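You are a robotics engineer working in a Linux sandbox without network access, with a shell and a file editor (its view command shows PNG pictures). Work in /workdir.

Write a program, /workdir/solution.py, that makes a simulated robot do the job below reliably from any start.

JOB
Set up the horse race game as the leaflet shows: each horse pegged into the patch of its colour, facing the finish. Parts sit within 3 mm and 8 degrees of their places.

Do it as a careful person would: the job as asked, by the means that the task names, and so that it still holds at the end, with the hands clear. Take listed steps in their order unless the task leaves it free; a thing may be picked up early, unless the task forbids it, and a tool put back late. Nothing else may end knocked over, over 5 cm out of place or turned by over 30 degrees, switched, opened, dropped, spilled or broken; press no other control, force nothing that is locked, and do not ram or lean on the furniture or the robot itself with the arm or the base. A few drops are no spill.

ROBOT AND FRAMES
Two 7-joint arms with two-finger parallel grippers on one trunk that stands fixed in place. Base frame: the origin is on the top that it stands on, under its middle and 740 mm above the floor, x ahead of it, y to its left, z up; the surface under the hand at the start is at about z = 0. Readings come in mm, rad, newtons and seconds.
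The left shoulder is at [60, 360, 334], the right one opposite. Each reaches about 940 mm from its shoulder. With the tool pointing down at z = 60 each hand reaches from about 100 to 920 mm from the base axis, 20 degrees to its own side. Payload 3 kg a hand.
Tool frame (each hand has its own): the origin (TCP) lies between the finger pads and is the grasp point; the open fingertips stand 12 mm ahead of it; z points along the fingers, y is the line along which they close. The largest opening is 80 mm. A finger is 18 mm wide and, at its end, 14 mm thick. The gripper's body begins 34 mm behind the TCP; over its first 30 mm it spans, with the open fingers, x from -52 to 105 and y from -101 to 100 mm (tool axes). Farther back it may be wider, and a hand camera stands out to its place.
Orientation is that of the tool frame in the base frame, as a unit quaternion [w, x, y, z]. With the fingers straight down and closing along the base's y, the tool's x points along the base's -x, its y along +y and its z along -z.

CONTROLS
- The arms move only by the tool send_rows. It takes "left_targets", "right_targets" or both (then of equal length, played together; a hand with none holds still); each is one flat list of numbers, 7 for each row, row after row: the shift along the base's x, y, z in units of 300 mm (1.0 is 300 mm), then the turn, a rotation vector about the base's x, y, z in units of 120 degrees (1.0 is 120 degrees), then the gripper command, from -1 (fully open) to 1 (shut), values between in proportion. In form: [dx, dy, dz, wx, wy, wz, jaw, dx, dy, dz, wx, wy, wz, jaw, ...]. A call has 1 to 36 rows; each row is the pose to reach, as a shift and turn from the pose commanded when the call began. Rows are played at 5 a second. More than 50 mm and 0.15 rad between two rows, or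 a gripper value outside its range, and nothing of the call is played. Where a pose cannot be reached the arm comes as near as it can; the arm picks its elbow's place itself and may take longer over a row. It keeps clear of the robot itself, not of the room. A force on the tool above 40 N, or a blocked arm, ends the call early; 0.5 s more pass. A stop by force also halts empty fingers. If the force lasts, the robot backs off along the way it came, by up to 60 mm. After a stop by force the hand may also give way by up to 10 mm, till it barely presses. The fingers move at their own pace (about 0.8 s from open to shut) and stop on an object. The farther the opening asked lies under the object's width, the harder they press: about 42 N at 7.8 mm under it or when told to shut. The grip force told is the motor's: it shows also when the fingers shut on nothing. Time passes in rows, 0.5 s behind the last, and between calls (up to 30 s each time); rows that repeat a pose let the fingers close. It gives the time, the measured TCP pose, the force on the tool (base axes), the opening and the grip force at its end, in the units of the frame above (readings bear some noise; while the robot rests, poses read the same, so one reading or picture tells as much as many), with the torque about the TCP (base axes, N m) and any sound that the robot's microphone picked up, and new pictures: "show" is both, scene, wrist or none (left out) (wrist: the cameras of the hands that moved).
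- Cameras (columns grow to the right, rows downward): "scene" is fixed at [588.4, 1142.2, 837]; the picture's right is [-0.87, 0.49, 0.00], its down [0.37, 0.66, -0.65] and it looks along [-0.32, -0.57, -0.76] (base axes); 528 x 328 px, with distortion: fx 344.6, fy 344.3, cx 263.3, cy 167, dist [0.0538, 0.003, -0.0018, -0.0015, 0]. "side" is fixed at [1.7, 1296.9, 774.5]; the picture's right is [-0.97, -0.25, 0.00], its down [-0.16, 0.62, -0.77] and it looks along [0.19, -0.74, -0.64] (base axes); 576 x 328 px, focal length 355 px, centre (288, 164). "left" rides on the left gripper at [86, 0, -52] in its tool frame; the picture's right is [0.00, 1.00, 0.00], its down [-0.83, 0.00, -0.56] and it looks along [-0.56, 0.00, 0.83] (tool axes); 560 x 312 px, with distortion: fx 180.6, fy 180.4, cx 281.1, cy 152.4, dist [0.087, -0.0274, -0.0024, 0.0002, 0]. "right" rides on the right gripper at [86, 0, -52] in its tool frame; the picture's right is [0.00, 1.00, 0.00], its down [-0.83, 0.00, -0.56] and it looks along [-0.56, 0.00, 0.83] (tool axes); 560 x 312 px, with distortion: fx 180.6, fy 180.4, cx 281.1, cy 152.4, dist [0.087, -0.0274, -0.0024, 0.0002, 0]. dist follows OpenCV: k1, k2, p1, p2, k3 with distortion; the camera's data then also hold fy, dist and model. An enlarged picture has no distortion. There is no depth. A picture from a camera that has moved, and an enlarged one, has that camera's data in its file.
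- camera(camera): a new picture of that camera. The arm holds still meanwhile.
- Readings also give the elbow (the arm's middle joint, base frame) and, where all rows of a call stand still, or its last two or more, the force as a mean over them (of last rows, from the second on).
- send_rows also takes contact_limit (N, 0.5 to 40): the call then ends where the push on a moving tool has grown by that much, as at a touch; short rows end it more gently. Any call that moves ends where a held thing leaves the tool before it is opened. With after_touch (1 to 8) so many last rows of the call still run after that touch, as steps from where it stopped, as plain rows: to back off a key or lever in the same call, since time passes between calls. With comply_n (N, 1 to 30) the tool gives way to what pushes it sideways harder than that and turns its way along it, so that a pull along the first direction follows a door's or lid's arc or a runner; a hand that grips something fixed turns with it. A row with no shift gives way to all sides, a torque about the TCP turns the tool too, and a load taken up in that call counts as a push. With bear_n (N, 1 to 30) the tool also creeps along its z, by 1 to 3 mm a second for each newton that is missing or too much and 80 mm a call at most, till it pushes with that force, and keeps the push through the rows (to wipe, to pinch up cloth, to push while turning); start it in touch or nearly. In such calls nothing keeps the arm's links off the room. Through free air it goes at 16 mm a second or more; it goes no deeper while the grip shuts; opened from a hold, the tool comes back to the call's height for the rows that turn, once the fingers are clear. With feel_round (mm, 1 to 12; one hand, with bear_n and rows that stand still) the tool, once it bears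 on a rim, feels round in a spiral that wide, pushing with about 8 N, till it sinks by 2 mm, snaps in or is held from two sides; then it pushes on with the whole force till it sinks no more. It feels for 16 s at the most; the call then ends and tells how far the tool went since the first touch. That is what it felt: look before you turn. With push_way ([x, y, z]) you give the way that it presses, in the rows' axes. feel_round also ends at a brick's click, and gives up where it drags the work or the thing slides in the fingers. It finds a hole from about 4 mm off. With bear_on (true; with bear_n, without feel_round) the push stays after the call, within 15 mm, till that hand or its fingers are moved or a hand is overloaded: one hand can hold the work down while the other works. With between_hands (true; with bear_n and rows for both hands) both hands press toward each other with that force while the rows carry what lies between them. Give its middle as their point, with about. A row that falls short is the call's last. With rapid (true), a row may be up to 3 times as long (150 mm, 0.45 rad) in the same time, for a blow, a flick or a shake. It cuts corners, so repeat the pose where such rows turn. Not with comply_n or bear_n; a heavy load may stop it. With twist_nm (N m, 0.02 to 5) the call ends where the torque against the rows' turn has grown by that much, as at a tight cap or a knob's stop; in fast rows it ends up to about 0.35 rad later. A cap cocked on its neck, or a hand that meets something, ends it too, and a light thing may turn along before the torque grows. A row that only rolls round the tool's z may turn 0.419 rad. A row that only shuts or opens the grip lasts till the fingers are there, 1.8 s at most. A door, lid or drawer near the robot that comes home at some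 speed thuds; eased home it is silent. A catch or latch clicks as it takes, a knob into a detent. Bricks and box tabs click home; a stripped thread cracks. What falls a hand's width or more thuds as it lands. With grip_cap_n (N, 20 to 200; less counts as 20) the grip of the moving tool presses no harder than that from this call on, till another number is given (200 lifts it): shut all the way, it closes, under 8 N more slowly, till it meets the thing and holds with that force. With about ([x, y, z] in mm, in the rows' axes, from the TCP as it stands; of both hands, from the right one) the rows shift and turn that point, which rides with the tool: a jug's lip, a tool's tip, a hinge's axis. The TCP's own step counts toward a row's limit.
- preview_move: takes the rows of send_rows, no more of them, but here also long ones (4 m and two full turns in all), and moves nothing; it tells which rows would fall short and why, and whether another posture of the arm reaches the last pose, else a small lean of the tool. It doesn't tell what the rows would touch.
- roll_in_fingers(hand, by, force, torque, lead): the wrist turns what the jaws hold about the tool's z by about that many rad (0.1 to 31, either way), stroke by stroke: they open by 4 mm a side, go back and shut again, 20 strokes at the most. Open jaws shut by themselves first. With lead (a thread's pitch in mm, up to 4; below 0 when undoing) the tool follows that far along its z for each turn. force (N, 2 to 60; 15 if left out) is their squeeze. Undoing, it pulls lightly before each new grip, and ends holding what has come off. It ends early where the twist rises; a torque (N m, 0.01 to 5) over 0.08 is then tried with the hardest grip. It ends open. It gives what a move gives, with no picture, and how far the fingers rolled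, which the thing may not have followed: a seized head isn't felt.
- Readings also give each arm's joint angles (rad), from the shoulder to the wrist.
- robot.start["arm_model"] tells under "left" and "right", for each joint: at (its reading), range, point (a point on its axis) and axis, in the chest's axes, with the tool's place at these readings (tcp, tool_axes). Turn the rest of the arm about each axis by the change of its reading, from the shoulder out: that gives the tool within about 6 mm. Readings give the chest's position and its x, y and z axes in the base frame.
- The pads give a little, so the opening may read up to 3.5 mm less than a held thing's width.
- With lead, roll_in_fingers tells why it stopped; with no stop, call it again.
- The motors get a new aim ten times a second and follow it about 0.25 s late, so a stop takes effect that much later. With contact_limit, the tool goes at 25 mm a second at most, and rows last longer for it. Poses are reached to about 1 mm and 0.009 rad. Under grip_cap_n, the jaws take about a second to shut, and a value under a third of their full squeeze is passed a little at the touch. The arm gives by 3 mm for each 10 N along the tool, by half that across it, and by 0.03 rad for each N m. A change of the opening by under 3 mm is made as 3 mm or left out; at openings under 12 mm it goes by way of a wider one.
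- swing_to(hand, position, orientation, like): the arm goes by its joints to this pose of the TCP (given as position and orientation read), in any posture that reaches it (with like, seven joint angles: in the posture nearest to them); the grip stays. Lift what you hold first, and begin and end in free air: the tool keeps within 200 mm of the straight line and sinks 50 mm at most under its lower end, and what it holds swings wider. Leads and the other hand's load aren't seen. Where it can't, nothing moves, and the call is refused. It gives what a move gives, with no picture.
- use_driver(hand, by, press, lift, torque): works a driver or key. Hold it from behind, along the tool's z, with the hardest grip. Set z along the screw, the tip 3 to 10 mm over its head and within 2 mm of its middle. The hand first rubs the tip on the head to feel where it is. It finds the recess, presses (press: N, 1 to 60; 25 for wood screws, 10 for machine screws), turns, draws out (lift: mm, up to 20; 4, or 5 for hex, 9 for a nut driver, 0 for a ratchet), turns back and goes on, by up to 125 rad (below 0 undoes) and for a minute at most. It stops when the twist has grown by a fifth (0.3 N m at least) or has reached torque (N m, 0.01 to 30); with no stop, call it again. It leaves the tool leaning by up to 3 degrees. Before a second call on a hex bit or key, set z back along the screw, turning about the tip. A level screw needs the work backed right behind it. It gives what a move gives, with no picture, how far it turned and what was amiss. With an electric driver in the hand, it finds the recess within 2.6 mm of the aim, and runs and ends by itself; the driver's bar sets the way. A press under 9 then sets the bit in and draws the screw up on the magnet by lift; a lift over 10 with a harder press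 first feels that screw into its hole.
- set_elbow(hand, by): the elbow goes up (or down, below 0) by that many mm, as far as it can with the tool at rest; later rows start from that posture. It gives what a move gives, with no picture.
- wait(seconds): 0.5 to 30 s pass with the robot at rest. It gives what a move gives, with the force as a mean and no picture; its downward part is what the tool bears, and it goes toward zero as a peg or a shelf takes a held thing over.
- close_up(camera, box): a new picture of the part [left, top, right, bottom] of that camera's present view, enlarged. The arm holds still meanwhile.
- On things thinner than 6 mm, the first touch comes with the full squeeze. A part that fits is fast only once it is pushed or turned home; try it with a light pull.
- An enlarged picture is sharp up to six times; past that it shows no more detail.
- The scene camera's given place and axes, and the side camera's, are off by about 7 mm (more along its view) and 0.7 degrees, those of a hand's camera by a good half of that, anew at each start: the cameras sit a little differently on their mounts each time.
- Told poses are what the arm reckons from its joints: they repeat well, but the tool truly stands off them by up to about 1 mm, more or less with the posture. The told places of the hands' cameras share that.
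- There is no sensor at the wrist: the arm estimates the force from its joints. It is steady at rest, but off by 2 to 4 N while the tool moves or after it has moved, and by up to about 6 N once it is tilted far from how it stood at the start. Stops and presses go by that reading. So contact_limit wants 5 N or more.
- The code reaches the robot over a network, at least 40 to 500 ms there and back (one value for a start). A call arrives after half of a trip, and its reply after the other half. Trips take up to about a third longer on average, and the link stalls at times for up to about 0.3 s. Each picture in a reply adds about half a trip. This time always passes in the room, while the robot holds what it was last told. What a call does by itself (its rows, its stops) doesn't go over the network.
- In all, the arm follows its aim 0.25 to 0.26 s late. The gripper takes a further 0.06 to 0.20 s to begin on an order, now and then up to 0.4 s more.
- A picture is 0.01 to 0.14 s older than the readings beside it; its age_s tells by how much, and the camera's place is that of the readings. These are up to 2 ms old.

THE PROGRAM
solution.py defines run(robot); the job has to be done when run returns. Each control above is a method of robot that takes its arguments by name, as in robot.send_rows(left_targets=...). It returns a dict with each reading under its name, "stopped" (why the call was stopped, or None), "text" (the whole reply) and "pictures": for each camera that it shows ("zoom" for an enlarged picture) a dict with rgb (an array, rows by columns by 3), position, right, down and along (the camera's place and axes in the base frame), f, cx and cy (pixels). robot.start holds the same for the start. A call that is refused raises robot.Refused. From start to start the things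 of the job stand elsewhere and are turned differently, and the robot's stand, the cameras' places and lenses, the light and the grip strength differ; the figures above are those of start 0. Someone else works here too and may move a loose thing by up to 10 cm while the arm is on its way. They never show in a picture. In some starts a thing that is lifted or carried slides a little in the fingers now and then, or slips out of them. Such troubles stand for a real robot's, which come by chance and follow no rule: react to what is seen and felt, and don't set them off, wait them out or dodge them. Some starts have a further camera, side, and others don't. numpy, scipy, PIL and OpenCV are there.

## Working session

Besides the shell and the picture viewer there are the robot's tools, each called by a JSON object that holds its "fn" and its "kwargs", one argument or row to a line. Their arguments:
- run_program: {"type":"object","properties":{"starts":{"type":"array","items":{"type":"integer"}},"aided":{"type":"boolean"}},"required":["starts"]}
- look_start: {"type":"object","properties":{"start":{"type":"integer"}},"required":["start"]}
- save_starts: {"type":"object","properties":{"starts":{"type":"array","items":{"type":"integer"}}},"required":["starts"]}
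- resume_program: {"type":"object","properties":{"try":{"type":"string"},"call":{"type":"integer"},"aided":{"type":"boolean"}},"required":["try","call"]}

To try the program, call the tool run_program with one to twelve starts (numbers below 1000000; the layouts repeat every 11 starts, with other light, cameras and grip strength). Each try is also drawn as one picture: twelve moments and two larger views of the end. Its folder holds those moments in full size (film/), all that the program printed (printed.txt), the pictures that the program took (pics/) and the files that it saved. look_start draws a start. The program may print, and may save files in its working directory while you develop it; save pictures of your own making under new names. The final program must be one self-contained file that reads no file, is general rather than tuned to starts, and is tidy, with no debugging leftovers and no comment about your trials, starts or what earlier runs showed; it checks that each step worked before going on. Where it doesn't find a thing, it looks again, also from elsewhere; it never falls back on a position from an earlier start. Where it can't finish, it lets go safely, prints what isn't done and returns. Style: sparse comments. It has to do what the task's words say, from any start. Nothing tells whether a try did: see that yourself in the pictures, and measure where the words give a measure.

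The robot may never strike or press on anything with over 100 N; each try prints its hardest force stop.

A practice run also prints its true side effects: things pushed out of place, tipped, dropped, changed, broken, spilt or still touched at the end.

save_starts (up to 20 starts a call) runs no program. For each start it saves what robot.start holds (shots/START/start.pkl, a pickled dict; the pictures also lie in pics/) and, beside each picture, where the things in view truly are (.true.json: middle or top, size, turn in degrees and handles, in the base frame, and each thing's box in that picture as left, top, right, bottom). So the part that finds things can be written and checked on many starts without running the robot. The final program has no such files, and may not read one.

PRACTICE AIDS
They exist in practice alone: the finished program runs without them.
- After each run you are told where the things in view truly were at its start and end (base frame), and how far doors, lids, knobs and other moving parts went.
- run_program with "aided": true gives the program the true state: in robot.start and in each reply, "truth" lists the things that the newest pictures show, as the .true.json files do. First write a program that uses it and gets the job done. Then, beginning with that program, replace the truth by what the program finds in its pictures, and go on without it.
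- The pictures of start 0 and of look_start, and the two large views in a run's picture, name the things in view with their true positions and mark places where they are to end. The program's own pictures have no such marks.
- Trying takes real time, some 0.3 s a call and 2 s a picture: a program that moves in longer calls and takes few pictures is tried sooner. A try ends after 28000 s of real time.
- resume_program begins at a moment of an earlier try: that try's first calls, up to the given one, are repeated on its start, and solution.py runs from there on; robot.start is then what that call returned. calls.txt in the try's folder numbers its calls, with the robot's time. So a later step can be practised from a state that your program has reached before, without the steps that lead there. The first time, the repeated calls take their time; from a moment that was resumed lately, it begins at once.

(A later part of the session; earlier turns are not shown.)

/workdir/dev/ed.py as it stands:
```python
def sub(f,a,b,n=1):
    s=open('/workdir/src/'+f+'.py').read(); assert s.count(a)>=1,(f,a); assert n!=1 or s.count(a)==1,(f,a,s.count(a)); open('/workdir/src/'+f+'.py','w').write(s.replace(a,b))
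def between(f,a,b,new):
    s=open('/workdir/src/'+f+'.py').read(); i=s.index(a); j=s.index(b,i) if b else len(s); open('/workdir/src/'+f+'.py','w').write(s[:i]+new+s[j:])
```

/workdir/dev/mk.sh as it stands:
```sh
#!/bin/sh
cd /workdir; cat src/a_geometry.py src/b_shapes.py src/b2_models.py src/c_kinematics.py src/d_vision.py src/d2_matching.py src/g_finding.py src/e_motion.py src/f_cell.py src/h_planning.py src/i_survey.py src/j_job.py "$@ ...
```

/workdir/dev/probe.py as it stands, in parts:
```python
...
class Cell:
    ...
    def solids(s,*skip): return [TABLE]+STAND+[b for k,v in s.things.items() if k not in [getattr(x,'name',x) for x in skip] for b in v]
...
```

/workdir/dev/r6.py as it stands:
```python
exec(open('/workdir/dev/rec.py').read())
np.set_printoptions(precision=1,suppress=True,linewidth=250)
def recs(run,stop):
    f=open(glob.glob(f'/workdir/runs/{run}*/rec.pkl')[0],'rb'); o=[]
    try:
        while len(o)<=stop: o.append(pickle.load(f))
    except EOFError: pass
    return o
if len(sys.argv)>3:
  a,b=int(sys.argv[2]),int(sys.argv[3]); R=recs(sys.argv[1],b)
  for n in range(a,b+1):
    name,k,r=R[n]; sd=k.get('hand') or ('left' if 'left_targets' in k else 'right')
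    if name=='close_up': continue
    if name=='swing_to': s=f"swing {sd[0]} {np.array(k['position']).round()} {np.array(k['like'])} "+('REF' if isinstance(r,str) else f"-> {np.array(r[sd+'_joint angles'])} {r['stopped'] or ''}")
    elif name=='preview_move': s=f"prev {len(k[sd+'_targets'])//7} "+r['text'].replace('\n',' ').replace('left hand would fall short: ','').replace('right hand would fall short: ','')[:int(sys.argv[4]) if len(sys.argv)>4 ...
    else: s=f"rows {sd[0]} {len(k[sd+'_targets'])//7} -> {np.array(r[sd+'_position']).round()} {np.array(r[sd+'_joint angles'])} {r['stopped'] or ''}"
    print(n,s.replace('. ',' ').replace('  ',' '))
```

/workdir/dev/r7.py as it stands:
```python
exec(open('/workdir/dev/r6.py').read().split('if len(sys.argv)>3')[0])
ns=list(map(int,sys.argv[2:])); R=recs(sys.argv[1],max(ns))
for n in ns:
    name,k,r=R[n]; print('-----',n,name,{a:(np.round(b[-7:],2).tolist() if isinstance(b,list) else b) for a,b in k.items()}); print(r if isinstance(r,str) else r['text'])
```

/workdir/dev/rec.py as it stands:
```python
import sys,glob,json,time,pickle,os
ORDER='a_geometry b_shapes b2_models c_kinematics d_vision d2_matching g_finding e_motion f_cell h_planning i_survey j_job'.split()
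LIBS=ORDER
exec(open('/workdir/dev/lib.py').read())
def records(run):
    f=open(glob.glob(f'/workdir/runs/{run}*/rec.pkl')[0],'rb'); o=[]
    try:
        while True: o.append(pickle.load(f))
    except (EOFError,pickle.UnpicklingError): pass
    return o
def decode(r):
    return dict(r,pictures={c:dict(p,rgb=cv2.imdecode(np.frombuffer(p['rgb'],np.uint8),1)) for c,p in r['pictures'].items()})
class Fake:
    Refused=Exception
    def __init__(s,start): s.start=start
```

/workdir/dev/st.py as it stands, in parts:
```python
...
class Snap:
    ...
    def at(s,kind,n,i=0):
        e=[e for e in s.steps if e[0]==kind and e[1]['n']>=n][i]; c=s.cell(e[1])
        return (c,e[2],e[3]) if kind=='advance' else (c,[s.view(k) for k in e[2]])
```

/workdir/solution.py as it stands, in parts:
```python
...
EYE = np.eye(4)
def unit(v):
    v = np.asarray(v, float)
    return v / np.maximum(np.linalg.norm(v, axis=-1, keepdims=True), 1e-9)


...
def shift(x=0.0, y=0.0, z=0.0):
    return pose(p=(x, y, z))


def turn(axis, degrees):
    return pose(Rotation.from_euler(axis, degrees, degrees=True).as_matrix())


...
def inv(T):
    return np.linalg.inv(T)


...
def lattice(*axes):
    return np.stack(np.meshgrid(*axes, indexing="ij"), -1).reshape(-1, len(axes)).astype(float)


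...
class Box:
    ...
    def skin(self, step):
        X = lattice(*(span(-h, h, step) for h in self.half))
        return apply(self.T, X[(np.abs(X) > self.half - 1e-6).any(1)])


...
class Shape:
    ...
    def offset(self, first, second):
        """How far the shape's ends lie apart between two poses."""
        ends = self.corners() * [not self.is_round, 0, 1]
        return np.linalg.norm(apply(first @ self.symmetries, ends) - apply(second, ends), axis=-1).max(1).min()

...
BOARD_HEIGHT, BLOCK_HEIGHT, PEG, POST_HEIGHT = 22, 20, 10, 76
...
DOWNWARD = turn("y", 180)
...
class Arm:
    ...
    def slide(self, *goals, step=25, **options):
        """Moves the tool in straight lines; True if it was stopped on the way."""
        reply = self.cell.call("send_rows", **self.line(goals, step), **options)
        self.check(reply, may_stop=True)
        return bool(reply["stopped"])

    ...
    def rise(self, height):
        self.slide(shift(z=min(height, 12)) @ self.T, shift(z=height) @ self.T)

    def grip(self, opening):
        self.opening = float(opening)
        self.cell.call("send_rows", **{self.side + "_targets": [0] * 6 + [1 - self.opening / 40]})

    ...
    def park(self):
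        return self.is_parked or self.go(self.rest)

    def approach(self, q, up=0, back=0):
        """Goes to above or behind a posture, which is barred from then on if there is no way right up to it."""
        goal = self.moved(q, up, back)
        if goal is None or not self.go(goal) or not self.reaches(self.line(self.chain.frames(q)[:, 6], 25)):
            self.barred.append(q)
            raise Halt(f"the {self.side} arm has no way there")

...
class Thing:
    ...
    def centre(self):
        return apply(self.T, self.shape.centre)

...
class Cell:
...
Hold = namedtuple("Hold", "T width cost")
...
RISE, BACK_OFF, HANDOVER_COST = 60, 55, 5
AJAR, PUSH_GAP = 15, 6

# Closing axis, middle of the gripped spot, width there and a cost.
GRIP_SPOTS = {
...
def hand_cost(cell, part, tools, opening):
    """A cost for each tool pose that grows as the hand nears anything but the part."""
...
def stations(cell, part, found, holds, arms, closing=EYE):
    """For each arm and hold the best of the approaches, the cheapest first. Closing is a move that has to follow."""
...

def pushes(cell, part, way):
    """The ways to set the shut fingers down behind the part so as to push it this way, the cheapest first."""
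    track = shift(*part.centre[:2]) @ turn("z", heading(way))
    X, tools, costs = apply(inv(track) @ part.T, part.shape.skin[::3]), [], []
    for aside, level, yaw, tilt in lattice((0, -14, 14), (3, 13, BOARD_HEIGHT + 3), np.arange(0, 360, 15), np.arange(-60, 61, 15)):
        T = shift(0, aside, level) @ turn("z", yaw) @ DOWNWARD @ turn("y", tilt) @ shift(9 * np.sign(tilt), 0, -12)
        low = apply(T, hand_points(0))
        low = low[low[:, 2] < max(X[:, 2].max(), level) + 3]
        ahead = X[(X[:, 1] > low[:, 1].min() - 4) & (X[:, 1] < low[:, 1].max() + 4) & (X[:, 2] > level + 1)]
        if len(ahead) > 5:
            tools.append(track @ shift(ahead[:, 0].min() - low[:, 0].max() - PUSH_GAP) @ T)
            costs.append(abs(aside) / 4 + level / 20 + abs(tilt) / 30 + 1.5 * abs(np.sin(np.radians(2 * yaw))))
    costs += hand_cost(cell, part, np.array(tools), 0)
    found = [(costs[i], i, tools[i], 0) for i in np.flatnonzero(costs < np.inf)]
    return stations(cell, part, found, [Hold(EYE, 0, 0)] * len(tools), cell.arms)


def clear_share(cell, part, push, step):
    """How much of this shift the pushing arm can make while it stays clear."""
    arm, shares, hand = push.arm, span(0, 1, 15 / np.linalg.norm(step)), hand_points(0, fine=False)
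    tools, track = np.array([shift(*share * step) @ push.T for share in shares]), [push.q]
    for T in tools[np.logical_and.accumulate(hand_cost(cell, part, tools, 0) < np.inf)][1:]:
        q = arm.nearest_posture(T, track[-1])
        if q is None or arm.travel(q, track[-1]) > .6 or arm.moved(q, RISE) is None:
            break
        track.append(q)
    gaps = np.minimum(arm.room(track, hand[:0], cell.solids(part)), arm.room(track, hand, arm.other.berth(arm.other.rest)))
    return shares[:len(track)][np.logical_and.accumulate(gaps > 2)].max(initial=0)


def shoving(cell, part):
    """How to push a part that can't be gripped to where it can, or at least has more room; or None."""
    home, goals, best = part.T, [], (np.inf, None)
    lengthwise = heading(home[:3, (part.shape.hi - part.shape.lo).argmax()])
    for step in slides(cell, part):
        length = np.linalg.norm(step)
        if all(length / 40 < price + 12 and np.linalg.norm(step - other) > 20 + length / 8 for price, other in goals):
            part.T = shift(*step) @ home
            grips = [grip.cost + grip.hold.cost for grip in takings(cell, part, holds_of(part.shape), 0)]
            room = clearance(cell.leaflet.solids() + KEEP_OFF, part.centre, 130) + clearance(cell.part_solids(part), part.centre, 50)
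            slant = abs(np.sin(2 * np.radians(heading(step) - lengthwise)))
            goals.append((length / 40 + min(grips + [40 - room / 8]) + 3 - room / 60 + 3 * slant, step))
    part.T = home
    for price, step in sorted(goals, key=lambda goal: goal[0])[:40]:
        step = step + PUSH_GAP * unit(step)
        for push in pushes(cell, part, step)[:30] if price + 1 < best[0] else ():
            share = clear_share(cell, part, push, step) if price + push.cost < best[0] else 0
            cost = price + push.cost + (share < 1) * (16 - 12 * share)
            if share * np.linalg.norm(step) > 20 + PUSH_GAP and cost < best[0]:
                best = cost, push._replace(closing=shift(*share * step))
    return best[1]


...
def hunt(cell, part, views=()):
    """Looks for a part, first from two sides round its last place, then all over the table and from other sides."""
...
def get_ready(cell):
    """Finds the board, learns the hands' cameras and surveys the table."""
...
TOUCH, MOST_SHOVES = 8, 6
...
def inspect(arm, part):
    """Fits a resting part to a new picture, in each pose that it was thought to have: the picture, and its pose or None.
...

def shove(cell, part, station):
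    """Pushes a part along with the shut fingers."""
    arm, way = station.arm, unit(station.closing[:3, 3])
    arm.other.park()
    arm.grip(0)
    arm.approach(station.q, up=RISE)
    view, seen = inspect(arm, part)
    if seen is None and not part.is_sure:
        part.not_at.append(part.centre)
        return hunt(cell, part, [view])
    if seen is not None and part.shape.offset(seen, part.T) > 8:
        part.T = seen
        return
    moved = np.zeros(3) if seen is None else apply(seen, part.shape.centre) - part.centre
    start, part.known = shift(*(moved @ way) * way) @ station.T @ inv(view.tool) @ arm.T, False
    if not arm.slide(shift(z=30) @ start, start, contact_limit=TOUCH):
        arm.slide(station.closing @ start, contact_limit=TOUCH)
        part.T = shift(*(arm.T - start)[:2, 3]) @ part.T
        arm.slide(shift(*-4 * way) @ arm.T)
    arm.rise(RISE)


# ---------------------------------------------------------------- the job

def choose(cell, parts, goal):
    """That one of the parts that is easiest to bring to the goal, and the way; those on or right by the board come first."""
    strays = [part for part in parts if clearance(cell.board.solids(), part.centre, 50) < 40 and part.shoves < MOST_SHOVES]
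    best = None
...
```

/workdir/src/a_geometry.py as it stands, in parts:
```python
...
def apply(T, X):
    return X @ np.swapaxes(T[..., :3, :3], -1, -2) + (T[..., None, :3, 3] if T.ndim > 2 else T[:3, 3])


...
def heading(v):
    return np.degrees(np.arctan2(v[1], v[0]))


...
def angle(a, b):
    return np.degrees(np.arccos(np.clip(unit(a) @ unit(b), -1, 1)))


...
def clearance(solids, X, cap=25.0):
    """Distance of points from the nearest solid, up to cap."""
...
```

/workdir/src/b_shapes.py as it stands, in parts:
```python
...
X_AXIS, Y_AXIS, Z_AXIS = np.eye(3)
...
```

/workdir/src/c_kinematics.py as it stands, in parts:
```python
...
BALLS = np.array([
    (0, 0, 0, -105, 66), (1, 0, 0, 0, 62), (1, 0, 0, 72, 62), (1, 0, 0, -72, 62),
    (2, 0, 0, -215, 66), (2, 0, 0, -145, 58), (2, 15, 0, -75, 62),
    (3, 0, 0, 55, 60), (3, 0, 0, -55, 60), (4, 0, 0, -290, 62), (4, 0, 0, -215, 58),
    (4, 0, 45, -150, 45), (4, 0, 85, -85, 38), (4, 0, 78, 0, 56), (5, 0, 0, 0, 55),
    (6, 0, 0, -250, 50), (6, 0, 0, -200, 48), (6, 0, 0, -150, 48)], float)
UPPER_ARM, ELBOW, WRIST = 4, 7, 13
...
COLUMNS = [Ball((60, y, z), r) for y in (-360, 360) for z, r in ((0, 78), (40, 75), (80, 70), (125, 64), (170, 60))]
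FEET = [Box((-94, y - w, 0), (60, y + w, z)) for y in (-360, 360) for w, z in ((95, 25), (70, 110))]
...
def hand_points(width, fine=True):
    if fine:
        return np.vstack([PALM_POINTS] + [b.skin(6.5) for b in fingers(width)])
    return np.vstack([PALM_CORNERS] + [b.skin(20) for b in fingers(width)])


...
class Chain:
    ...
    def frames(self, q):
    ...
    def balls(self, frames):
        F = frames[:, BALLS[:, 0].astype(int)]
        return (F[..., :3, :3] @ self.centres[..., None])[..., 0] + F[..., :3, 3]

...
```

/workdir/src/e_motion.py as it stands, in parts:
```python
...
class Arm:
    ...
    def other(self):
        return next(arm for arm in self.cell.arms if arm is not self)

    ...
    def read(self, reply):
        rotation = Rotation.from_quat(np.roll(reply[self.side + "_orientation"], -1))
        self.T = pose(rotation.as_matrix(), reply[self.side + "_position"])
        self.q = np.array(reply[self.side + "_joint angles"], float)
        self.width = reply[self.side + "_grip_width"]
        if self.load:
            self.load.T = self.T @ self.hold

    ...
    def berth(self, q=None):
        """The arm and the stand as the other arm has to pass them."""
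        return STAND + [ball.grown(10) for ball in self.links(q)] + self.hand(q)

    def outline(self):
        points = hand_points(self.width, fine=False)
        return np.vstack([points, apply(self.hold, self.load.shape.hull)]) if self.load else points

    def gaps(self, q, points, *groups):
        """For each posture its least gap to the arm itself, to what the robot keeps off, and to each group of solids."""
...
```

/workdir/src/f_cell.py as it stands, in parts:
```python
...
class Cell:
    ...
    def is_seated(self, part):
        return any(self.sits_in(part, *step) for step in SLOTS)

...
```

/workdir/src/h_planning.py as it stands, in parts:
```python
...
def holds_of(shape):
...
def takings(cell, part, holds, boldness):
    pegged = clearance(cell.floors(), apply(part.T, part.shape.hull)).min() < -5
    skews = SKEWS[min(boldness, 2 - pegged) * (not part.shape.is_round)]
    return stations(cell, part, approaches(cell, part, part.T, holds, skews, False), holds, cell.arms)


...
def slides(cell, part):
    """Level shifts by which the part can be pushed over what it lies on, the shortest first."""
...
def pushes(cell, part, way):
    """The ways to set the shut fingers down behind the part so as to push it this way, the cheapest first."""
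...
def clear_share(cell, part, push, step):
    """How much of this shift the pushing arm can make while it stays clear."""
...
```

View /workdir/dev/g.png

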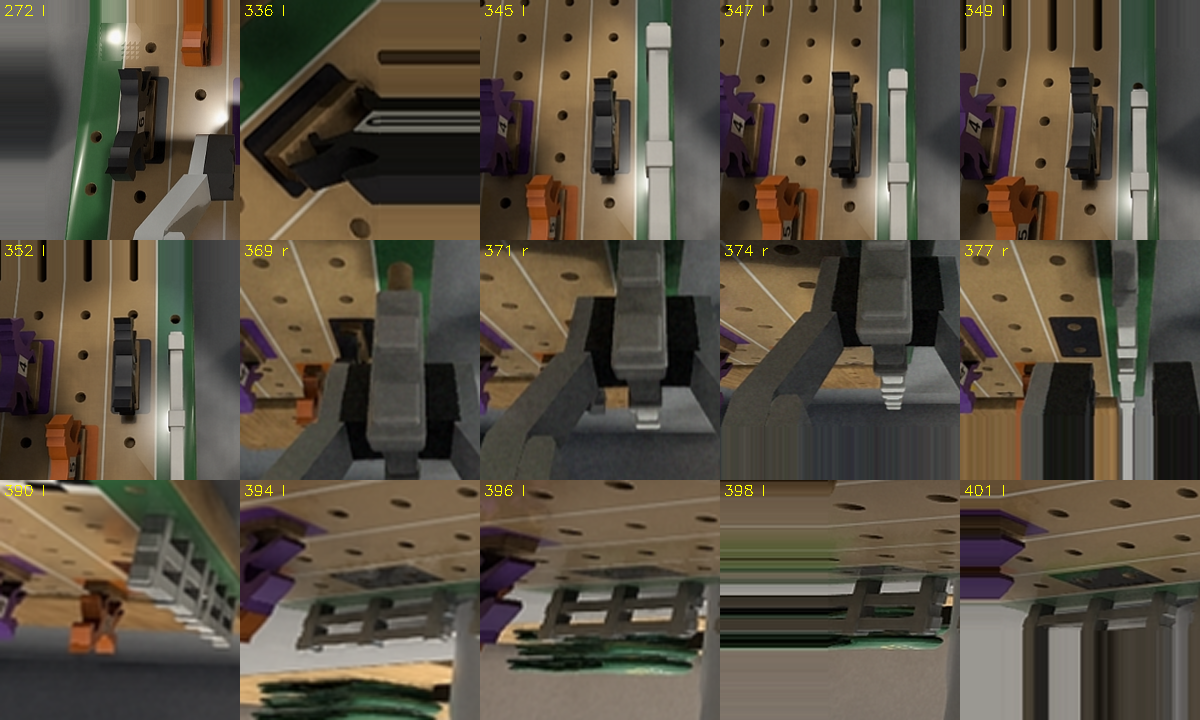

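```bash
cd /workdir; python3 dev/r7.py 034_start771 261 262 | grep -vE "right_|chest"; grep -B1 "heard" runs/03[134]_*/log.txt | cut -c1-210 | head -40; grep -c "SWING STOPPED" runs/0[23]*/log.txt | grep -v ":0"; grep -n "stops so far\|40\.\|force on the tool went" runs/034_start771/log.txt | grep rows | head
```

```text
----- 261 send_rows {'left_targets': [0.0, -0.0, 0.2, -0.0, -0.0, -0.0, 1.0]}
t: 529.1
left_position: [156.2, 488.1, 96.8]
left_orientation: [-0.369, -0.254, 0.888, -0.104]
left_force: [-2.1, 2.3, 4.0]
left_ft_torque: [-0.05, -0.7, 0.24]
left_grip_width: 0.0
left_finger_force: 27.4
left_joint angles: [1.091, 1.04, -1.407, 2.878, 0.848, 1.424, -0.922]
left_elbow: [261.1, 150.0, 482.0]
left joints allow a turn about the tool's z of: [3.491, -3.142]
stopped in row 3 (left hand): the held thing left the tool; the commanded pose is now the measured one
----- 262 swing_to {'hand': 'left', 'position': [246.39, 349.0, 187.53], 'like': [0.58, 0.22, -1.01, 2.66, 0.52, 1.8, -1.09], 'orientation': [-0.35, 0.08, 0.76, -0.54]}
t: 531.8
left_position: [181.7, 396.6, 99.2]
left_orientation: [-0.418, -0.134, 0.831, -0.342]
left_force: [-2.2, 2.3, 5.3]
left_ft_torque: [0.25, -0.73, 0.48]
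left_grip_width: 0.0
left_finger_force: 27.1
left_joint angles: [0.853, 0.677, -1.211, 2.786, 0.705, 1.585, -0.988]
left_elbow: [263.1, 244.9, 561.9]
stops so far: 1, the hardest at 40 N
stopped (left hand): the force on the tool passed its limit at 40 N (the readings are from after the stop); the commanded pose is now the measured one
runs/031_start661/log.txt-left_elbow: [140.1, 379.9, 
runs/031_start661/log.txt: 199  379.8  102    SOUND heard: thud
--
runs/031_start665/log.txt- 375  656.9  160   pick
runs/031_start665/log.txt: 382  679.9  161    SOUND heard: thud
--
runs/034_start776/log.txt- 373  679.4  195    rows r 2 [202.4 226.5  40.2] F [-1.8 -0.3 -0.9] w 8.1  it sank and bears again, or is held from two side
runs/034_start776/log.txt: 373  679.4  195    SOUND heard: thud
runs/023_start3/log.txt:1
runs/024_start101/log.txt:2
runs/024_start104/log.txt:2
runs/024_start105/log.txt:2
runs/024_start108/log.txt:1
runs/024_start109/log.txt:3
runs/025_start7/log.txt:1
runs/027_start330/log.txt:2
runs/027_start332/log.txt:1
runs/027_start336/log.txt:1
runs/027_start337/log.txt:1
runs/031_start661/log.txt:2
runs/032_start661/log.txt:1
runs/033_start770/log.txt:1
runs/033_start772/log.txt:1
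runs/034_start771/log.txt:1
311: 478 1058.9  490    rows r 2 [239.4 204.1  40.9] F [-0.2 -1.4  1.2] w 10.0  it sank and bears again, or is held from two side
```

```bash
cd /workdir; for r in 031_start661 032_start661 033_start770 034_start771; do echo == $r; grep -B3 -A2 "SWING STOPPED" runs/$r/log.txt | cut -c1-170; done; grep -n "stops so far: [2-9]" -r runs/034_start771/log.txt | head -3
cat > dev/u3.py <<'E'
exec(open('/workdir/dev/st.py').read())
S=Snap('034_start771'); c,_,_=S.at('advance',262); a=c.arms[0]
q0=np.array([1.091, 1.04, -1.407, 2.878, 0.848, 1.424, -0.922]); q1=np.array([0.58, 0.22, -1.01, 2.66, 0.52, 1.8, -1.09]); a.width=0
for f in np.linspace(0,1,11):
    q=q0+(q1-q0)*f; F=a.chain.frames(q); T=F[0,6]; X=apply(T,hand_points(0)); B=a.chain.balls(F)[0]
    g={p.name+str(i):min(clearance(p.solids(),X,99).min(),(clearance(p.solids(),B,200)-BALLS[:,4]).min()) for i,p in enumerate(c.parts+[c.board,c.leaflet]+c.blocks) if p.T is not None}
    k=min(g,key=g.get); print(round(f,1),T[:3,3],k,round(g[k]),'cols',clearance(COLUMNS,X,99).min().round(),(clearance(COLUMNS+FEET,B[UPPER_ARM:],200)-BALLS[UPPER_ARM:,4]).min().round(),a.gaps(q[None],a.outline(),c.solids(),a.other.berth()))
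print(c.arms[1].T[:3,3],c.arms[1].q)
for n,(name,k,r) in enumerate(records('034_start771')[1:],1):
    if isinstance(r,dict) and 'passed its limit' in r['text']: print(n,name,r['left_position'],r['right_position'],r['text'].split('stops so far')[1][:120])
E
python3 dev/u3.py
```

```text
== 031_start661
 198  375.8  101     gauge 0.74 0.75 0.75 0.63 0.69 0.74 0.75 0.67 n8 0.75  [-0.4 -0.4 -0.3] [ 0.4  0.1 -0. ] tilt 0.3 
 198  375.8  102  plan black horse [393.5 680.1  85.1] 3.3 [l c3.3 tilt15 roll0 at[-1. -0. 26.] w11+7]
 198  375.8  102   place
 199  379.8  102    SWING STOPPED t: 379.8
left_position: [528.2, 530.4, 219.1]
left_orientation: [-0.25, 0.93, 0.259, 0.075]
--
 852 1691.9  771     gauge 0.62 0.62 0.62 0.61 0.50 0.61 0.62 0.44 n8 0.62  [-0.2  0.2  0.2] [-0.1  0.1  0. ] tilt 0.1 
 852 1691.9  771  plan fence [123.5 -15.4  79.8] 0.4 [r c0.4 tilt15 roll-0 at[-48.  -0.  19.] w11+7]
 852 1691.9  771   place
 853 1694.7  771    SWING STOPPED t: 1694.7
left_position: [59.9, 774.9, 401.5]
left_orientation: [0.002, -0.376, 0.927, -0.001]
== 032_start661
 220  399.4   91     gauge 0.74 0.75 0.75 0.75 0.75 0.76 0.75 0.76 n8 0.76  [ 0.7  0.1 -0.7] [-0.2 -0.2 -0.2] tilt 0.3 
 220  399.4   91  plan orange horse [463.5 663.   85.1] 2.3 [l c2.3 tilt15 roll-0 at[-1.  0. 22.] w11+7]
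 220  399.4   91   place
 221  402.2   91    SWING STOPPED t: 402.2
left_position: [516.9, 593.3, 115.7]
left_orientation: [0.125, 0.594, 0.788, -0.098]
== 033_start770
 174  240.1   87     gauge 0.73 0.73 0.74 0.73 0.74 0.73 0.74 0.73 n8 0.74  [-0.3  0.  -0.1] [ 0.1  0.1 -0.1] tilt 0.4 
 174  240.1   87  plan red horse [503.3 848.3  84.8] 0.0 [l c0.0 tilt0 roll0 at[ 0.  0. 22.] w11+7]
 174  240.1   87   place
 175  241.9   87    SWING STOPPED t: 241.9
left_position: [498.3, 809.3, 96.7]
left_orientation: [0.0, -0.152, 0.988, 0.002]
== 034_start771
 261  529.1  130    rows l 3 [156.2 488.1  96.8] F [-2.1  2.3  4. ] w 0.0  the held thing left the tool; the commanded pose 
 261  529.1  130 HALT in pick the purple horse slipped out
 261  529.1  130 HUNT purple horse
 262  531.8  131    SWING STOPPED t: 531.8
left_position: [181.7, 396.6, 99.2]
left_orientation: [-0.418, -0.134, 0.831, -0.342]
0.0 [156.3 487.9  96.8] block16 71 cols 63.0 106.0 [[58.6 25.  25.  25. ]]
0.1 [159.4 465.8  92. ] block16 60 cols 58.0 111.0 [[54.5 25.  25.  25. ]]
0.2 [164.7 444.5  90.8] block16 52 cols 50.0 116.0 [[52.1 25.  25.  25. ]]
0.3 [172.  424.4  92.9] board14 49 cols 44.0 120.0 [[51.4 21.8 25.  25. ]]
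0.4 [180.9 406.3  98.4] board14 48 cols 43.0 123.0 [[52.7 19.5 25.  25. ]]
0.5 [191.1 390.3 106.9] black horse3 46 cols 48.0 127.0 [[55.8 21.8 25.  25. ]]
0.6 [202.2 376.8 118.3] black horse3 44 cols 58.0 130.0 [[60.5 25.  25.  25. ]]
0.7 [213.8 366.  132.1] board14 41 cols 70.0 132.0 [[64.2 25.  25.  25. ]]
0.8 [225.3 358.2 148.2] board14 46 cols 83.0 134.0 [[66.2 25.  25.  25. ]]
0.9 [236.4 353.1 166.3] orange horse4 44 cols 94.0 134.0 [[68.8 25.  25.  25. ]]
1.0 [246.6 351.  185.9] orange horse4 47 cols 99.0 134.0 [[72.2 25.  25.  25. ]]
[  60.1 -775.6  401.4] [-1.5 -0.4 -0.   2.3 -0.   1.2 -0.8]
262 swing_to [181.7, 396.6, 99.2] [60.1, -775.6, 401.4] : 1, the hardest at 40 N
stopped (left hand): the force on the tool passed its limit at 40 N (the readings are from afte
382 send_rows [478.4, 330.6, 61.4] [59.6, -775.8, 401.6] : 2, the hardest at 46 N
stopped in row 5 (left hand): the force on the tool passed its limit at 46 N (the readings are 
```

```bash
cd /workdir; cat > dev/u4.py <<'E'
exec(open('/workdir/dev/st.py').read())
def probe(run,n,name):
    S=Snap(run); c,_,_=S.at('advance',n); part=next(p for p in c.parts if p.name==name); print(run,n,part.centre,part.known,round(heading(part.T[:3,0])))
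    seated=sorted([p for p in c.parts if c.is_seated(p)],key=lambda p:clearance(p.solids(),part.centre,500))
    print([(p.name,int(clearance(p.solids(),part.centre,500))) for p in seated])
    def test(gone):
        Ts=[p.T for p in gone]
        for p in gone: p.T,p.known=None,False
        t=time.time(); out=[[(s.arm.side[0],round(s.cost+s.hold.cost,1),round(angle(s.T[:3,2],-Z_AXIS))) for s in takings(c,part,holds_of(part.shape),b)[:2]] for b in (0,2)]
        print('  without',[p.name for p in gone],out,round(time.time()-t,1))
        for p,T in zip(gone,Ts): p.T,p.known=T,True
    test([])
    for p in seated[:4]: test([p])
    test(seated[:2]); test(seated[:3]); test(seated)
probe('034_start771',300,'purple horse'); probe('034_start771',340,'purple horse'); probe('034_start776',538,'black horse'); probe('034_start776',578,'black horse')
E
python3 dev/u4.py
```

```text
034_start771 300 [181.9 459.8   6.3] True -73
[('black horse', 122), ('orange horse', 122), ('yellow horse', 192), ('blue horse', 244), ('red horse', 264)]
  without [] [[], []] 0.5
  without ['black horse'] [[], []] 0.1
  without ['orange horse'] [[], []] 0.1
  without ['yellow horse'] [[], []] 0.1
  without ['blue horse'] [[], []] 0.1
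  without ['black horse', 'orange horse'] [[], []] 0.1
  without ['black horse', 'orange horse', 'yellow horse'] [[], []] 0.1
  without ['black horse', 'orange horse', 'yellow horse', 'blue horse', 'red horse'] [[], []] 0.1
034_start771 340 [172.3 369.9   6.3] True -90
[('black horse', 93), ('orange horse', 129), ('yellow horse', 200), ('blue horse', 236), ('red horse', 272)]
  without [] [[], []] 0.2
  without ['black horse'] [[], []] 0.2
  without ['orange horse'] [[], []] 0.2
  without ['yellow horse'] [[], []] 0.2
  without ['blue horse'] [[], []] 0.2
  without ['black horse', 'orange horse'] [[], []] 0.2
  without ['black horse', 'orange horse', 'yellow horse'] [[], []] 0.2
  without ['black horse', 'orange horse', 'yellow horse', 'blue horse', 'red horse'] [[], []] 0.2
034_start776 538 [407.  188.2  28.3] True -51
[('fence', 33), ('post', 41), ('beam', 73), ('cup', 84), ('blue horse', 121), ('fence', 134), ('purple horse', 153), ('red horse', 183), ('yellow horse', 192), ('post', 200), ('fence', 200), ('orange horse', 226), ('fence', 239)]
  without [] [[], []] 4.2
  without ['fence'] [[], []] 3.8
  without ['post'] [[], []] 3.9
  without ['beam'] [[('r', np.float64(3.2), 12), ('r', np.float64(3.5), 12)], [('r', np.float64(3.2), 12), ('r', np.float64(3.5), 12)]] 3.8
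  without ['cup'] [[], []] 4.0
  without ['fence', 'post'] [[], []] 3.6
  without ['fence', 'post', 'beam'] [[('l', np.float64(2.1), 3), ('l', np.float64(2.1), 3)], [('l', np.float64(2.1), 3), ('l', np.float64(2.1), 3)]] 3.1
  without ['fence', 'post', 'beam', 'cup', 'blue horse', 'fence', 'purple horse', 'red horse', 'yellow horse', 'post', 'fence', 'orange horse', 'fence'] [[('l', np.float64(2.1), 3), ('l', np.float64(2.1), 3)], [('l', np.float64(2.1), 3), ('l', np.float64(2.1), 3)]] 1.5
034_start776 578 [410.2 169.4  28.3] True -27
[('post', 29), ('fence', 36), ('beam', 69), ('cup', 73), ('blue horse', 140), ('fence', 151), ('purple horse', 170), ('red horse', 201), ('post', 202), ('fence', 205), ('yellow horse', 211), ('orange horse', 243), ('fence', 252)]
  without [] [[], []] 3.7
  without ['post'] [[], []] 3.5
  without ['fence'] [[], []] 3.5
  without ['beam'] [[('r', np.float64(4.9), 15), ('l', np.float64(5.0), 15)], [('r', np.float64(4.9), 15), ('l', np.float64(5.0), 15)]] 3.4
  without ['cup'] [[], []] 3.6
  without ['post', 'fence'] [[], []] 3.2
  without ['post', 'fence', 'beam'] [[('l', np.float64(2.1), 3), ('l', np.float64(2.1), 3)], [('l', np.float64(2.1), 3), ('l', np.float64(2.1), 3)]] 2.9
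  without ['post', 'fence', 'beam', 'cup', 'blue horse', 'fence', 'purple horse', 'red horse', 'post', 'fence', 'yellow horse', 'orange horse', 'fence'] [[('l', np.float64(2.1), 3), ('l', np.float64(2.1), 3)], [('l', np.float64(2.1), 3), ('l', np.float64(2.1), 3)]] 1.5
```

```bash
cd /workdir; cat > dev/u5.py <<'E'
exec(open('/workdir/dev/st.py').read())
def probe(run,n,name,gone=()):
    S=Snap(run); c,_,_=S.at('advance',n); part=next(p for p in c.parts if p.name==name); print('==',run,n,part.centre,round(heading(part.T[:3,0])),gone)
    for a in c.arms: a.barred=[]
    for p in c.parts:
        if p.name in gone: p.T,p.known=None,False
    sl=slides(c,part); by={}
    for s in sl: by[round(heading(s)/2.5)*2.5]=round(np.linalg.norm(s))
    print(' slides',{k:v for k,v in sorted(by.items()) if v>40})
    for h in sorted(k for k,v in by.items() if v>60)[::2]:
        step=by[h]*np.array([np.cos(np.radians(h)),np.sin(np.radians(h)),0]); ps=pushes(c,part,step)
        res=[(round(clear_share(c,part,p,step)*by[h]),p.arm.side[0],round(float(p.cost),1),round(angle(p.T[:3,2],-Z_AXIS)),round(heading(p.T[:3,0]))) for p in ps[:30]]
        print('  ',h,by[h],len(ps),sorted(res)[::-1][:3])
probe('034_start771',300,'purple horse'); probe('034_start771',340,'purple horse'); probe('034_start771',340,'purple horse',('black horse','orange horse'))
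E
python3 dev/u5.py
```

```text
== 034_start771 300 [181.9 459.8   6.3] -73 ()
 slides {-177.5: 64, -175.0: 64, -172.5: 56, -170.0: 56, -167.5: 56, -165.0: 48, -162.5: 48, -160.0: 48, -157.5: 48, -155.0: 48, -152.5: 48, -150.0: 48, -147.5: 48, -145.0: 48, -142.5: 48, -140.0: 48, -137.5: 48, -135.0: 48, -132.5: 48, -130.0: 48, -127.5: 48, -125.0: 48, -122.5: 48, -120.0: 56, -117.5: 56, -115.0: 56, -112.5: 64, -110.0: 64, -107.5: 72, -105.0: 72, -102.5: 80, -100.0: 88, -97.5: 104, -95.0: 392, -92.5: 392, -90.0: 368, -87.5: 216, -85.0: 104, -82.5: 72, -80.0: 48, 82.5: 48, 85.0: 56, 87.5: 120, 90.0: 392, 92.5: 392, 95.0: 392, 97.5: 392, 100.0: 392, 102.5: 392, 105.0: 392, 107.5: 392, 110.0: 352, 112.5: 312, 115.0: 288, 117.5: 264, 120.0: 240, 122.5: 224, 125.0: 208, 127.5: 200, 130.0: 184, 132.5: 176, 135.0: 168, 137.5: 160, 140.0: 152, 142.5: 152, 145.0: 144, 147.5: 144, 150.0: 136, 152.5: 136, 155.0: 128, 157.5: 128, 160.0: 128, 162.5: 120, 165.0: 120, 167.5: 120, 170.0: 104, 172.5: 96, 175.0: 96, 177.5: 88, 180.0: 72}
   -177.5 64 2 [(64, 'l', 7.3, 15, 92), (51, 'l', 7.3, 15, -88)]
   -112.5 64 79 [(64, 'l', 6.1, 15, 8), (51, 'l', 8.3, 30, -158), (51, 'l', 7.6, 45, -82)]
   -107.5 72 87 [(72, 'l', 7.4, 15, 27), (72, 'l', 6.9, 15, 13), (72, 'l', 4.9, 15, -3)]
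   -102.5 80 121 [(80, 'l', 5.1, 15, 2), (53, 'l', 5.2, 15, 93), (53, 'l', 5.1, 15, -178)]
   -97.5 104 118 [(74, 'l', 5.2, 15, 7), (59, 'l', 4.8, 15, 83), (59, 'l', 2.4, 45, -98)]
   -92.5 392 126 [(73, 'l', 5.3, 15, 12), (73, 'l', 3.9, 15, -3), (58, 'l', 5.8, 45, -93)]
   -87.5 216 138 [(86, 'l', 3.5, 45, -103), (72, 'l', 6.7, 45, -103), (72, 'l', 6.6, 15, 78)]
   -82.5 72 127 [(72, 'l', 7.1, 45, -112), (72, 'l', 7.0, 15, 38), (72, 'l', 5.4, 15, 22)]
   90.0 392 0 []
   95.0 392 0 []
   100.0 392 0 []
   105.0 392 0 []
   110.0 352 0 []
   115.0 288 0 []
   120.0 240 0 []
   125.0 208 0 []
   130.0 184 0 []
   135.0 168 0 []
   140.0 152 0 []
   145.0 144 0 []
   150.0 136 0 []
   155.0 128 0 []
   160.0 128 0 []
   165.0 120 0 []
   170.0 104 0 []
   175.0 96 0 []
   180.0 72 0 []
== 034_start771 340 [172.3 369.9   6.3] -90 ()
 slides {-102.5: 360, -100.0: 352, -97.5: 304, -95.0: 304, -92.5: 304, -90.0: 280, -87.5: 272, -85.0: 272, -82.5: 192, -80.0: 144, -77.5: 112, -75.0: 96, -72.5: 80, -70.0: 72, -67.5: 64, -65.0: 56, -62.5: 48, -60.0: 48, 60.0: 48, 62.5: 48, 65.0: 56, 67.5: 64, 70.0: 72, 72.5: 80, 75.0: 96, 77.5: 112, 80.0: 128, 82.5: 160, 85.0: 240, 87.5: 392, 90.0: 392, 92.5: 392, 95.0: 392, 97.5: 392, 100.0: 392, 102.5: 392, 105.0: 392, 107.5: 368, 110.0: 328}
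   -102.5 360 3 [(15, 'l', 10.0, 15, 18), (0, 'l', 8.5, 15, 32), (0, 'l', 5.7, 45, -102)]
   -97.5 304 3 [(14, 'l', 10.4, 15, 23), (0, 'l', 10.5, 15, 68), (0, 'l', 7.3, 45, -113)]
   -92.5 304 2 [(0, 'l', 11.1, 15, 28), (0, 'l', 7.9, 45, -108)]
   -87.5 272 2 [(0, 'l', 12.6, 15, 33), (0, 'l', 9.5, 45, -103)]
   -82.5 192 2 [(0, 'l', 11.8, 45, -98), (0, 'l', 11.0, 45, -112)]
   -77.5 112 1 [(14, 'l', 11.6, 45, -107)]
   -72.5 80 0 []
   -67.5 64 0 []
   70.0 72 0 []
   75.0 96 0 []
   80.0 128 0 []
   85.0 240 0 []
   90.0 392 0 []
   95.0 392 0 []
   100.0 392 0 []
   105.0 392 2 [(0, 'r', 8.2, 15, -15), (0, 'l', 11.2, 15, -15)]
   110.0 328 6 [(15, 'r', 7.7, 15, -10), (15, 'l', 10.6, 15, -10), (0, 'r', 9.4, 15, -25)]
== 034_start771 340 [172.3 369.9   6.3] -90 ('black horse', 'orange horse')
 slides {-102.5: 360, -100.0: 352, -97.5: 304, -95.0: 304, -92.5: 304, -90.0: 280, -87.5: 272, -85.0: 272, -82.5: 192, -80.0: 144, -77.5: 112, -75.0: 96, -72.5: 80, -70.0: 72, -67.5: 64, -65.0: 56, -62.5: 48, -60.0: 48, 60.0: 48, 62.5: 48, 65.0: 56, 67.5: 64, 70.0: 72, 72.5: 80, 75.0: 96, 77.5: 112, 80.0: 128, 82.5: 160, 85.0: 240, 87.5: 392, 90.0: 392, 92.5: 392, 95.0: 392, 97.5: 392, 100.0: 392, 102.5: 392, 105.0: 392, 107.5: 368, 110.0: 328}
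   -102.5 360 9 [(15, 'l', 9.8, 15, 18), (15, 'l', 9.7, 15, 32), (15, 'l', 9.6, 15, 47)]
   -97.5 304 8 [(14, 'l', 10.4, 15, 23), (0, 'l', 10.4, 15, 37), (0, 'l', 10.4, 15, 7)]
   -92.5 304 6 [(14, 'l', 8.9, 45, -108), (0, 'l', 11.4, 15, 42), (0, 'l', 11.1, 15, 57)]
   -87.5 272 4 [(14, 'l', 10.0, 45, -118), (0, 'l', 12.0, 15, 33), (0, 'l', 10.3, 45, -132)]
   -82.5 192 3 [(15, 'l', 10.8, 45, -112), (0, 'l', 11.8, 45, -98), (0, 'l', 11.1, 45, -128)]
   -77.5 112 1 [(14, 'l', 11.6, 45, -107)]
   -72.5 80 0 []
   -67.5 64 0 []
   70.0 72 0 []
   75.0 96 0 []
   80.0 128 0 []
   85.0 240 0 []
   90.0 392 0 []
   95.0 392 0 []
   100.0 392 0 []
   105.0 392 2 [(0, 'r', 8.2, 15, -15), (0, 'l', 11.2, 15, -15)]
   110.0 328 7 [(15, 'r', 7.7, 15, -10), (15, 'l', 10.6, 15, -10), (0, 'r', 8.2, 15, 5)]
```

```bash
cd /workdir; cp -r src src_bak10; cat > /tmp/e.py <<'E'
exec(open('/workdir/dev/ed.py').read())
sub('h_planning','''AJAR, PUSH_GAP = 15, 6
''','''AJAR, PUSH_GAP = 15, 6
BEHIND, ON_TOP = Hold(EYE, 0, 0), Hold(EYE, 0, 0)
''')
between('h_planning','def pushes(','def clear_share(','''def tips_at(spot, yaw, tilt):
    """The tool pose that has the lowest edge of the shut fingers at a spot."""
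    return shift(*spot) @ turn("z", yaw) @ DOWNWARD @ turn("y", tilt) @ shift(9 * np.sign(tilt), 0, -12)


def touches(cell, part, tools, costs, hold):
    """The stations for those poses of the shut fingers that are free, the cheapest first."""
    costs = costs + hand_cost(cell, part, np.array(tools), 0) if tools else np.zeros(0)
    found = [(costs[i], i, tools[i], 0) for i in np.flatnonzero(costs < np.inf)]
    return stations(cell, part, found, [hold] * len(tools), cell.arms)


def pushes(cell, part, way):
    """The ways to set the shut fingers down behind the part so as to push it this way."""
    track = shift(*part.centre[:2]) @ turn("z", heading(way))
    X, tools, costs = apply(inv(track) @ part.T, part.shape.skin[::3]), [], []
    for aside, level, yaw, tilt in lattice((0, -14, 14), (3, 13, BOARD_HEIGHT + 3), np.arange(0, 360, 15), np.arange(-60, 61, 15)):
        T = tips_at((0, aside, level), yaw, tilt)
        low = apply(T, hand_points(0))
        low = low[low[:, 2] < max(X[:, 2].max(), level) + 3]
        ahead = X[(X[:, 1] > low[:, 1].min() - 4) & (X[:, 1] < low[:, 1].max() + 4) & (X[:, 2] > level + 1)]
        if len(ahead) > 5:
            tools.append(track @ shift(ahead[:, 0].min() - low[:, 0].max() - PUSH_GAP) @ T)
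            costs.append(abs(aside) / 4 + level / 20 + abs(tilt) / 30 + 1.5 * abs(np.sin(np.radians(2 * yaw))))
    return touches(cell, part, tools, costs, BEHIND)


def drags(cell, part):
    """The ways to set the shut fingers on top of a part that lies flat, so as to draw it along."""
    X, spots = apply(part.T, part.shape.skin), []
    top = X[(part.shape.normals @ part.T[2, :3] > .95) & (X[:, 2] > X[:, 2].max() - 5) & (np.ptp(X[:, 2]) < 28)]
    breadth = (np.linalg.norm(top[:, None] - top, axis=-1) < 7).sum(1)
    for i in np.argsort(-breadth):
        if breadth[i] > breadth.max() / 2 and all(np.linalg.norm(top[i] - spot) > max(11, part.shape.size / 9) for spot in spots):
            spots.append(top[i])
    ways = list(itertools.product(spots, range(0, 360, 15), (0, -10, 10, -20, 20, -30, 30, -45, 45)))
    costs = [np.linalg.norm(spot - part.centre) / 20 + abs(tilt) / 30 for spot, _, tilt in ways]
    return touches(cell, part, [tips_at(*way) for way in ways], costs, ON_TOP)


''')
sub('h_planning','''    """How to push a part that can't be gripped to where it can, or at least has more room; or None."""
    home, goals, best = part.T, [], (np.inf, None)
''','''    """How to push or draw a part that can't be gripped to where it can, or at least has more room; or None."""
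    home, goals, best, from_above = part.T, [], (np.inf, None), drags(cell, part)
''')
sub('h_planning','''        for push in pushes(cell, part, step)[:30] if price + 1 < best[0] else ():''','''        for push in from_above[:30] + pushes(cell, part, step)[:30] if price + 1 < best[0] else ():''')
between('j_job','def shove(','# ---------------------------------------------------------------- the job','''def shove(cell, part, station):
    """Moves a part along with the shut fingers, set behind it or bearing lightly on its top."""
    arm, way = station.arm, unit(station.closing[:3, 3])
    arm.other.park()
    arm.grip(0)
    arm.approach(station.q, up=RISE)
    view, seen = inspect(arm, part)
    if seen is None and not part.is_sure:
        part.not_at.append(part.centre)
        return hunt(cell, part, [view])
    if seen is not None and part.shape.offset(seen, part.T) > 8:
        part.T = seen
        return
    moved, on_top = np.zeros(3) if seen is None else apply(seen, part.shape.centre) - part.centre, station.hold is ON_TOP
    moved = moved - 4 * Z_AXIS if on_top else (moved @ way) * way
    start, part.known = shift(*moved) @ station.T @ inv(view.tool) @ arm.T, False
    arm.slide(shift(z=30) @ start, start, contact_limit=TOUCH)
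    if arm.T[2, 3] < start[2, 3] + (9 if on_top else 2.5):
        start = shift(z=-2.5 * on_top) @ arm.T
        arm.slide(start, station.closing @ start, contact_limit=TOUCH + 12 * on_top)
        part.T = shift(*(arm.T - start)[:2, 3]) @ part.T
        if not on_top:
            arm.slide(shift(*-4 * way) @ arm.T)
    arm.rise(RISE)


''')
E
python3 /tmp/e.py; cat > dev/dragtest.py <<'E'


def _run(robot):
    cell = Cell(robot); get_ready(cell)
    part = min(cell.parts, key=lambda p: p.centre[2]); LOG('part', part.name, part.centre)
    for tilt, way in ((0, (50, 0, 0)), (20, (0, 50, 0)), (45, (-50, 0, 0)), (30, (0, -50, 0))):
        ds = drags(cell, part); LOG(len(ds))
        st = next(s for s in ds if abs(angle(s.T[:3, 2], -Z_AXIS) - tilt) < 2 and clear_share(cell, part, s, np.array(way, float)) == 1)
        before = part.centre; shove(cell, part, st._replace(closing=shift(*way))); hunt(cell, part)
        LOG('MOVED', tilt, way, part.centre - before, heading(part.T[:3, 0]))
E
sh dev/mk.sh dev/wrap.py dev/dragtest.py; python3 -c "import ast;ast.parse(open('solution.py').read())"
cat > dev/u6.py <<'E'
exec(open('/workdir/dev/st.py').read())
def probe(run,n,name):
    S=Snap(run); c,_,_=S.at('advance',n); part=next(p for p in c.parts if p.name==name); t=time.time()
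    for a in c.arms: a.barred=[]
    ds=drags(c,part); s=shoving(c,part)
    print(run,n,part.centre,len(ds),'->',s and (s.arm.side,'top' if s.hold is ON_TOP else 'behind',round(float(s.cost),1),round(angle(s.T[:3,2],-Z_AXIS)),s.T[:3,3],s.closing[:3,3]),round(time.time()-t))
probe('034_start771',300,'purple horse'); probe('034_start771',318,'purple horse'); probe('034_start771',340,'purple horse'); probe('034_start776',538,'black horse'); probe('034_start776',578,'black horse')
E
python3 dev/u6.py
```

```text
034_start771 300 [181.9 459.8   6.3] 121 -> ('left', 'top', 3.9, 45, array([186.7, 474.9,  25.7]), array([-51.2, 123.8,   0. ])) 26
034_start771 318 [174.1 385.4   6.3] 1 -> ('left', 'top', 9.4, 45, array([185.8, 410.8,  25.4]), array([-10.2, 117.6,   0. ])) 38
034_start771 340 [172.3 369.9   6.3] 0 -> None 51
034_start776 538 [407.  188.2  28.3] 96 -> ('right', 'top', 2.1, 30, array([407. , 200.3,  47.7]), array([-50.9,  69.3,   0. ])) 20
034_start776 578 [410.2 169.4  28.3] 19 -> ('right', 'top', 3.2, 30, array([396.4, 189.6,  47.5]), array([-58.9,  73.3,   0. ])) 23
```

{"fn": "run_program", "kwargs": {
  "starts": [5]
}}

```text
start 5: the program crashed; ended at 115 s after 72 calls; force stops 0; side effects: none; picture: runs/035_start5/film.png
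truly, at the start (base frame, mm): race track board middle [343.0, 383.0, 11.0], turned -89.0 degrees; red horse middle [83.0, 662.0, 25.0], turned -25.0 degrees; blue horse middle [512.0, 700.0, 25.0], turned 83.0 degrees; yellow horse middle [460.0, 629.0, 25.0], turned 163.0 degrees; purple horse middle [182.0, 675.0, 6.0], turned 164.0 degrees; orange horse middle [63.0, 496.0, 25.0], turned -127.0 degrees; black horse middle [353.0, 827.0, 25.0], turned -46.0 degrees; white fence middle [216.0, 72.0, 30.0], turned 125.0 degrees; white fence middle [270.0, 102.0, 30.0], turned -90.0 degrees; white fence middle [328.0, 179.0, 20.0], turned -179.0 degrees; white fence middle [360.0, 102.0, 30.0], turned -90.0 degrees; striped post middle [415.0, 150.0, 58.0], turned -90.0 degrees; striped post middle [415.0, 102.0, 58.0], turned -90.0 degrees; little gold cup middle [519.0, 115.0, 25.0], turned -154.0 degrees; finish beam middle [271.0, -6.0, 13.0], turned -89.0 degrees; horse block middle [325.0, 680.0, 10.0], turned -90.0 degrees
truly, at the end (base frame, mm): race track board middle [343.0, 383.0, 11.0], turned -89.0 degrees; red horse middle [83.0, 662.0, 25.0], turned -25.0 degrees; blue horse middle [512.0, 700.0, 25.0], turned 83.0 degrees; yellow horse middle [460.0, 629.0, 25.0], turned 163.0 degrees; purple horse middle [182.0, 675.0, 6.0], turned 164.0 degrees; orange horse middle [63.0, 496.0, 25.0], turned -127.0 degrees; black horse middle [353.0, 827.0, 25.0], turned -46.0 degrees; white fence middle [216.0, 72.0, 30.0], turned 125.0 degrees; white fence middle [270.0, 102.0, 30.0], turned -90.0 degrees; white fence middle [328.0, 179.0, 20.0], turned -179.0 degrees; white fence middle [360.0, 102.0, 30.0], turned -90.0 degrees; striped post middle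 [415.0, 150.0, 58.0], turned -90.0 degrees; striped post middle [415.0, 102.0, 58.0], turned -90.0 degrees; little gold cup middle [519.0, 115.0, 25.0], turned -154.0 degrees; finish beam middle [271.0, -6.0, 13.0], turned -89.0 degrees; horse block middle [325.0, 680.0, 10.0], turned -90.0 degrees
Traceback (most recent call last):
  File "solution.py", line 2381, in run
    _run(R); log('end')
    ~~~~^^^
  File "solution.py", line 2389, in _run
    st = next(s for s in ds if abs(angle(s.T[:3, 2], -Z_AXIS) - tilt) < 2 and clear_share(cell, part, s, np.array(way, float)) == 1)
StopIteration
```

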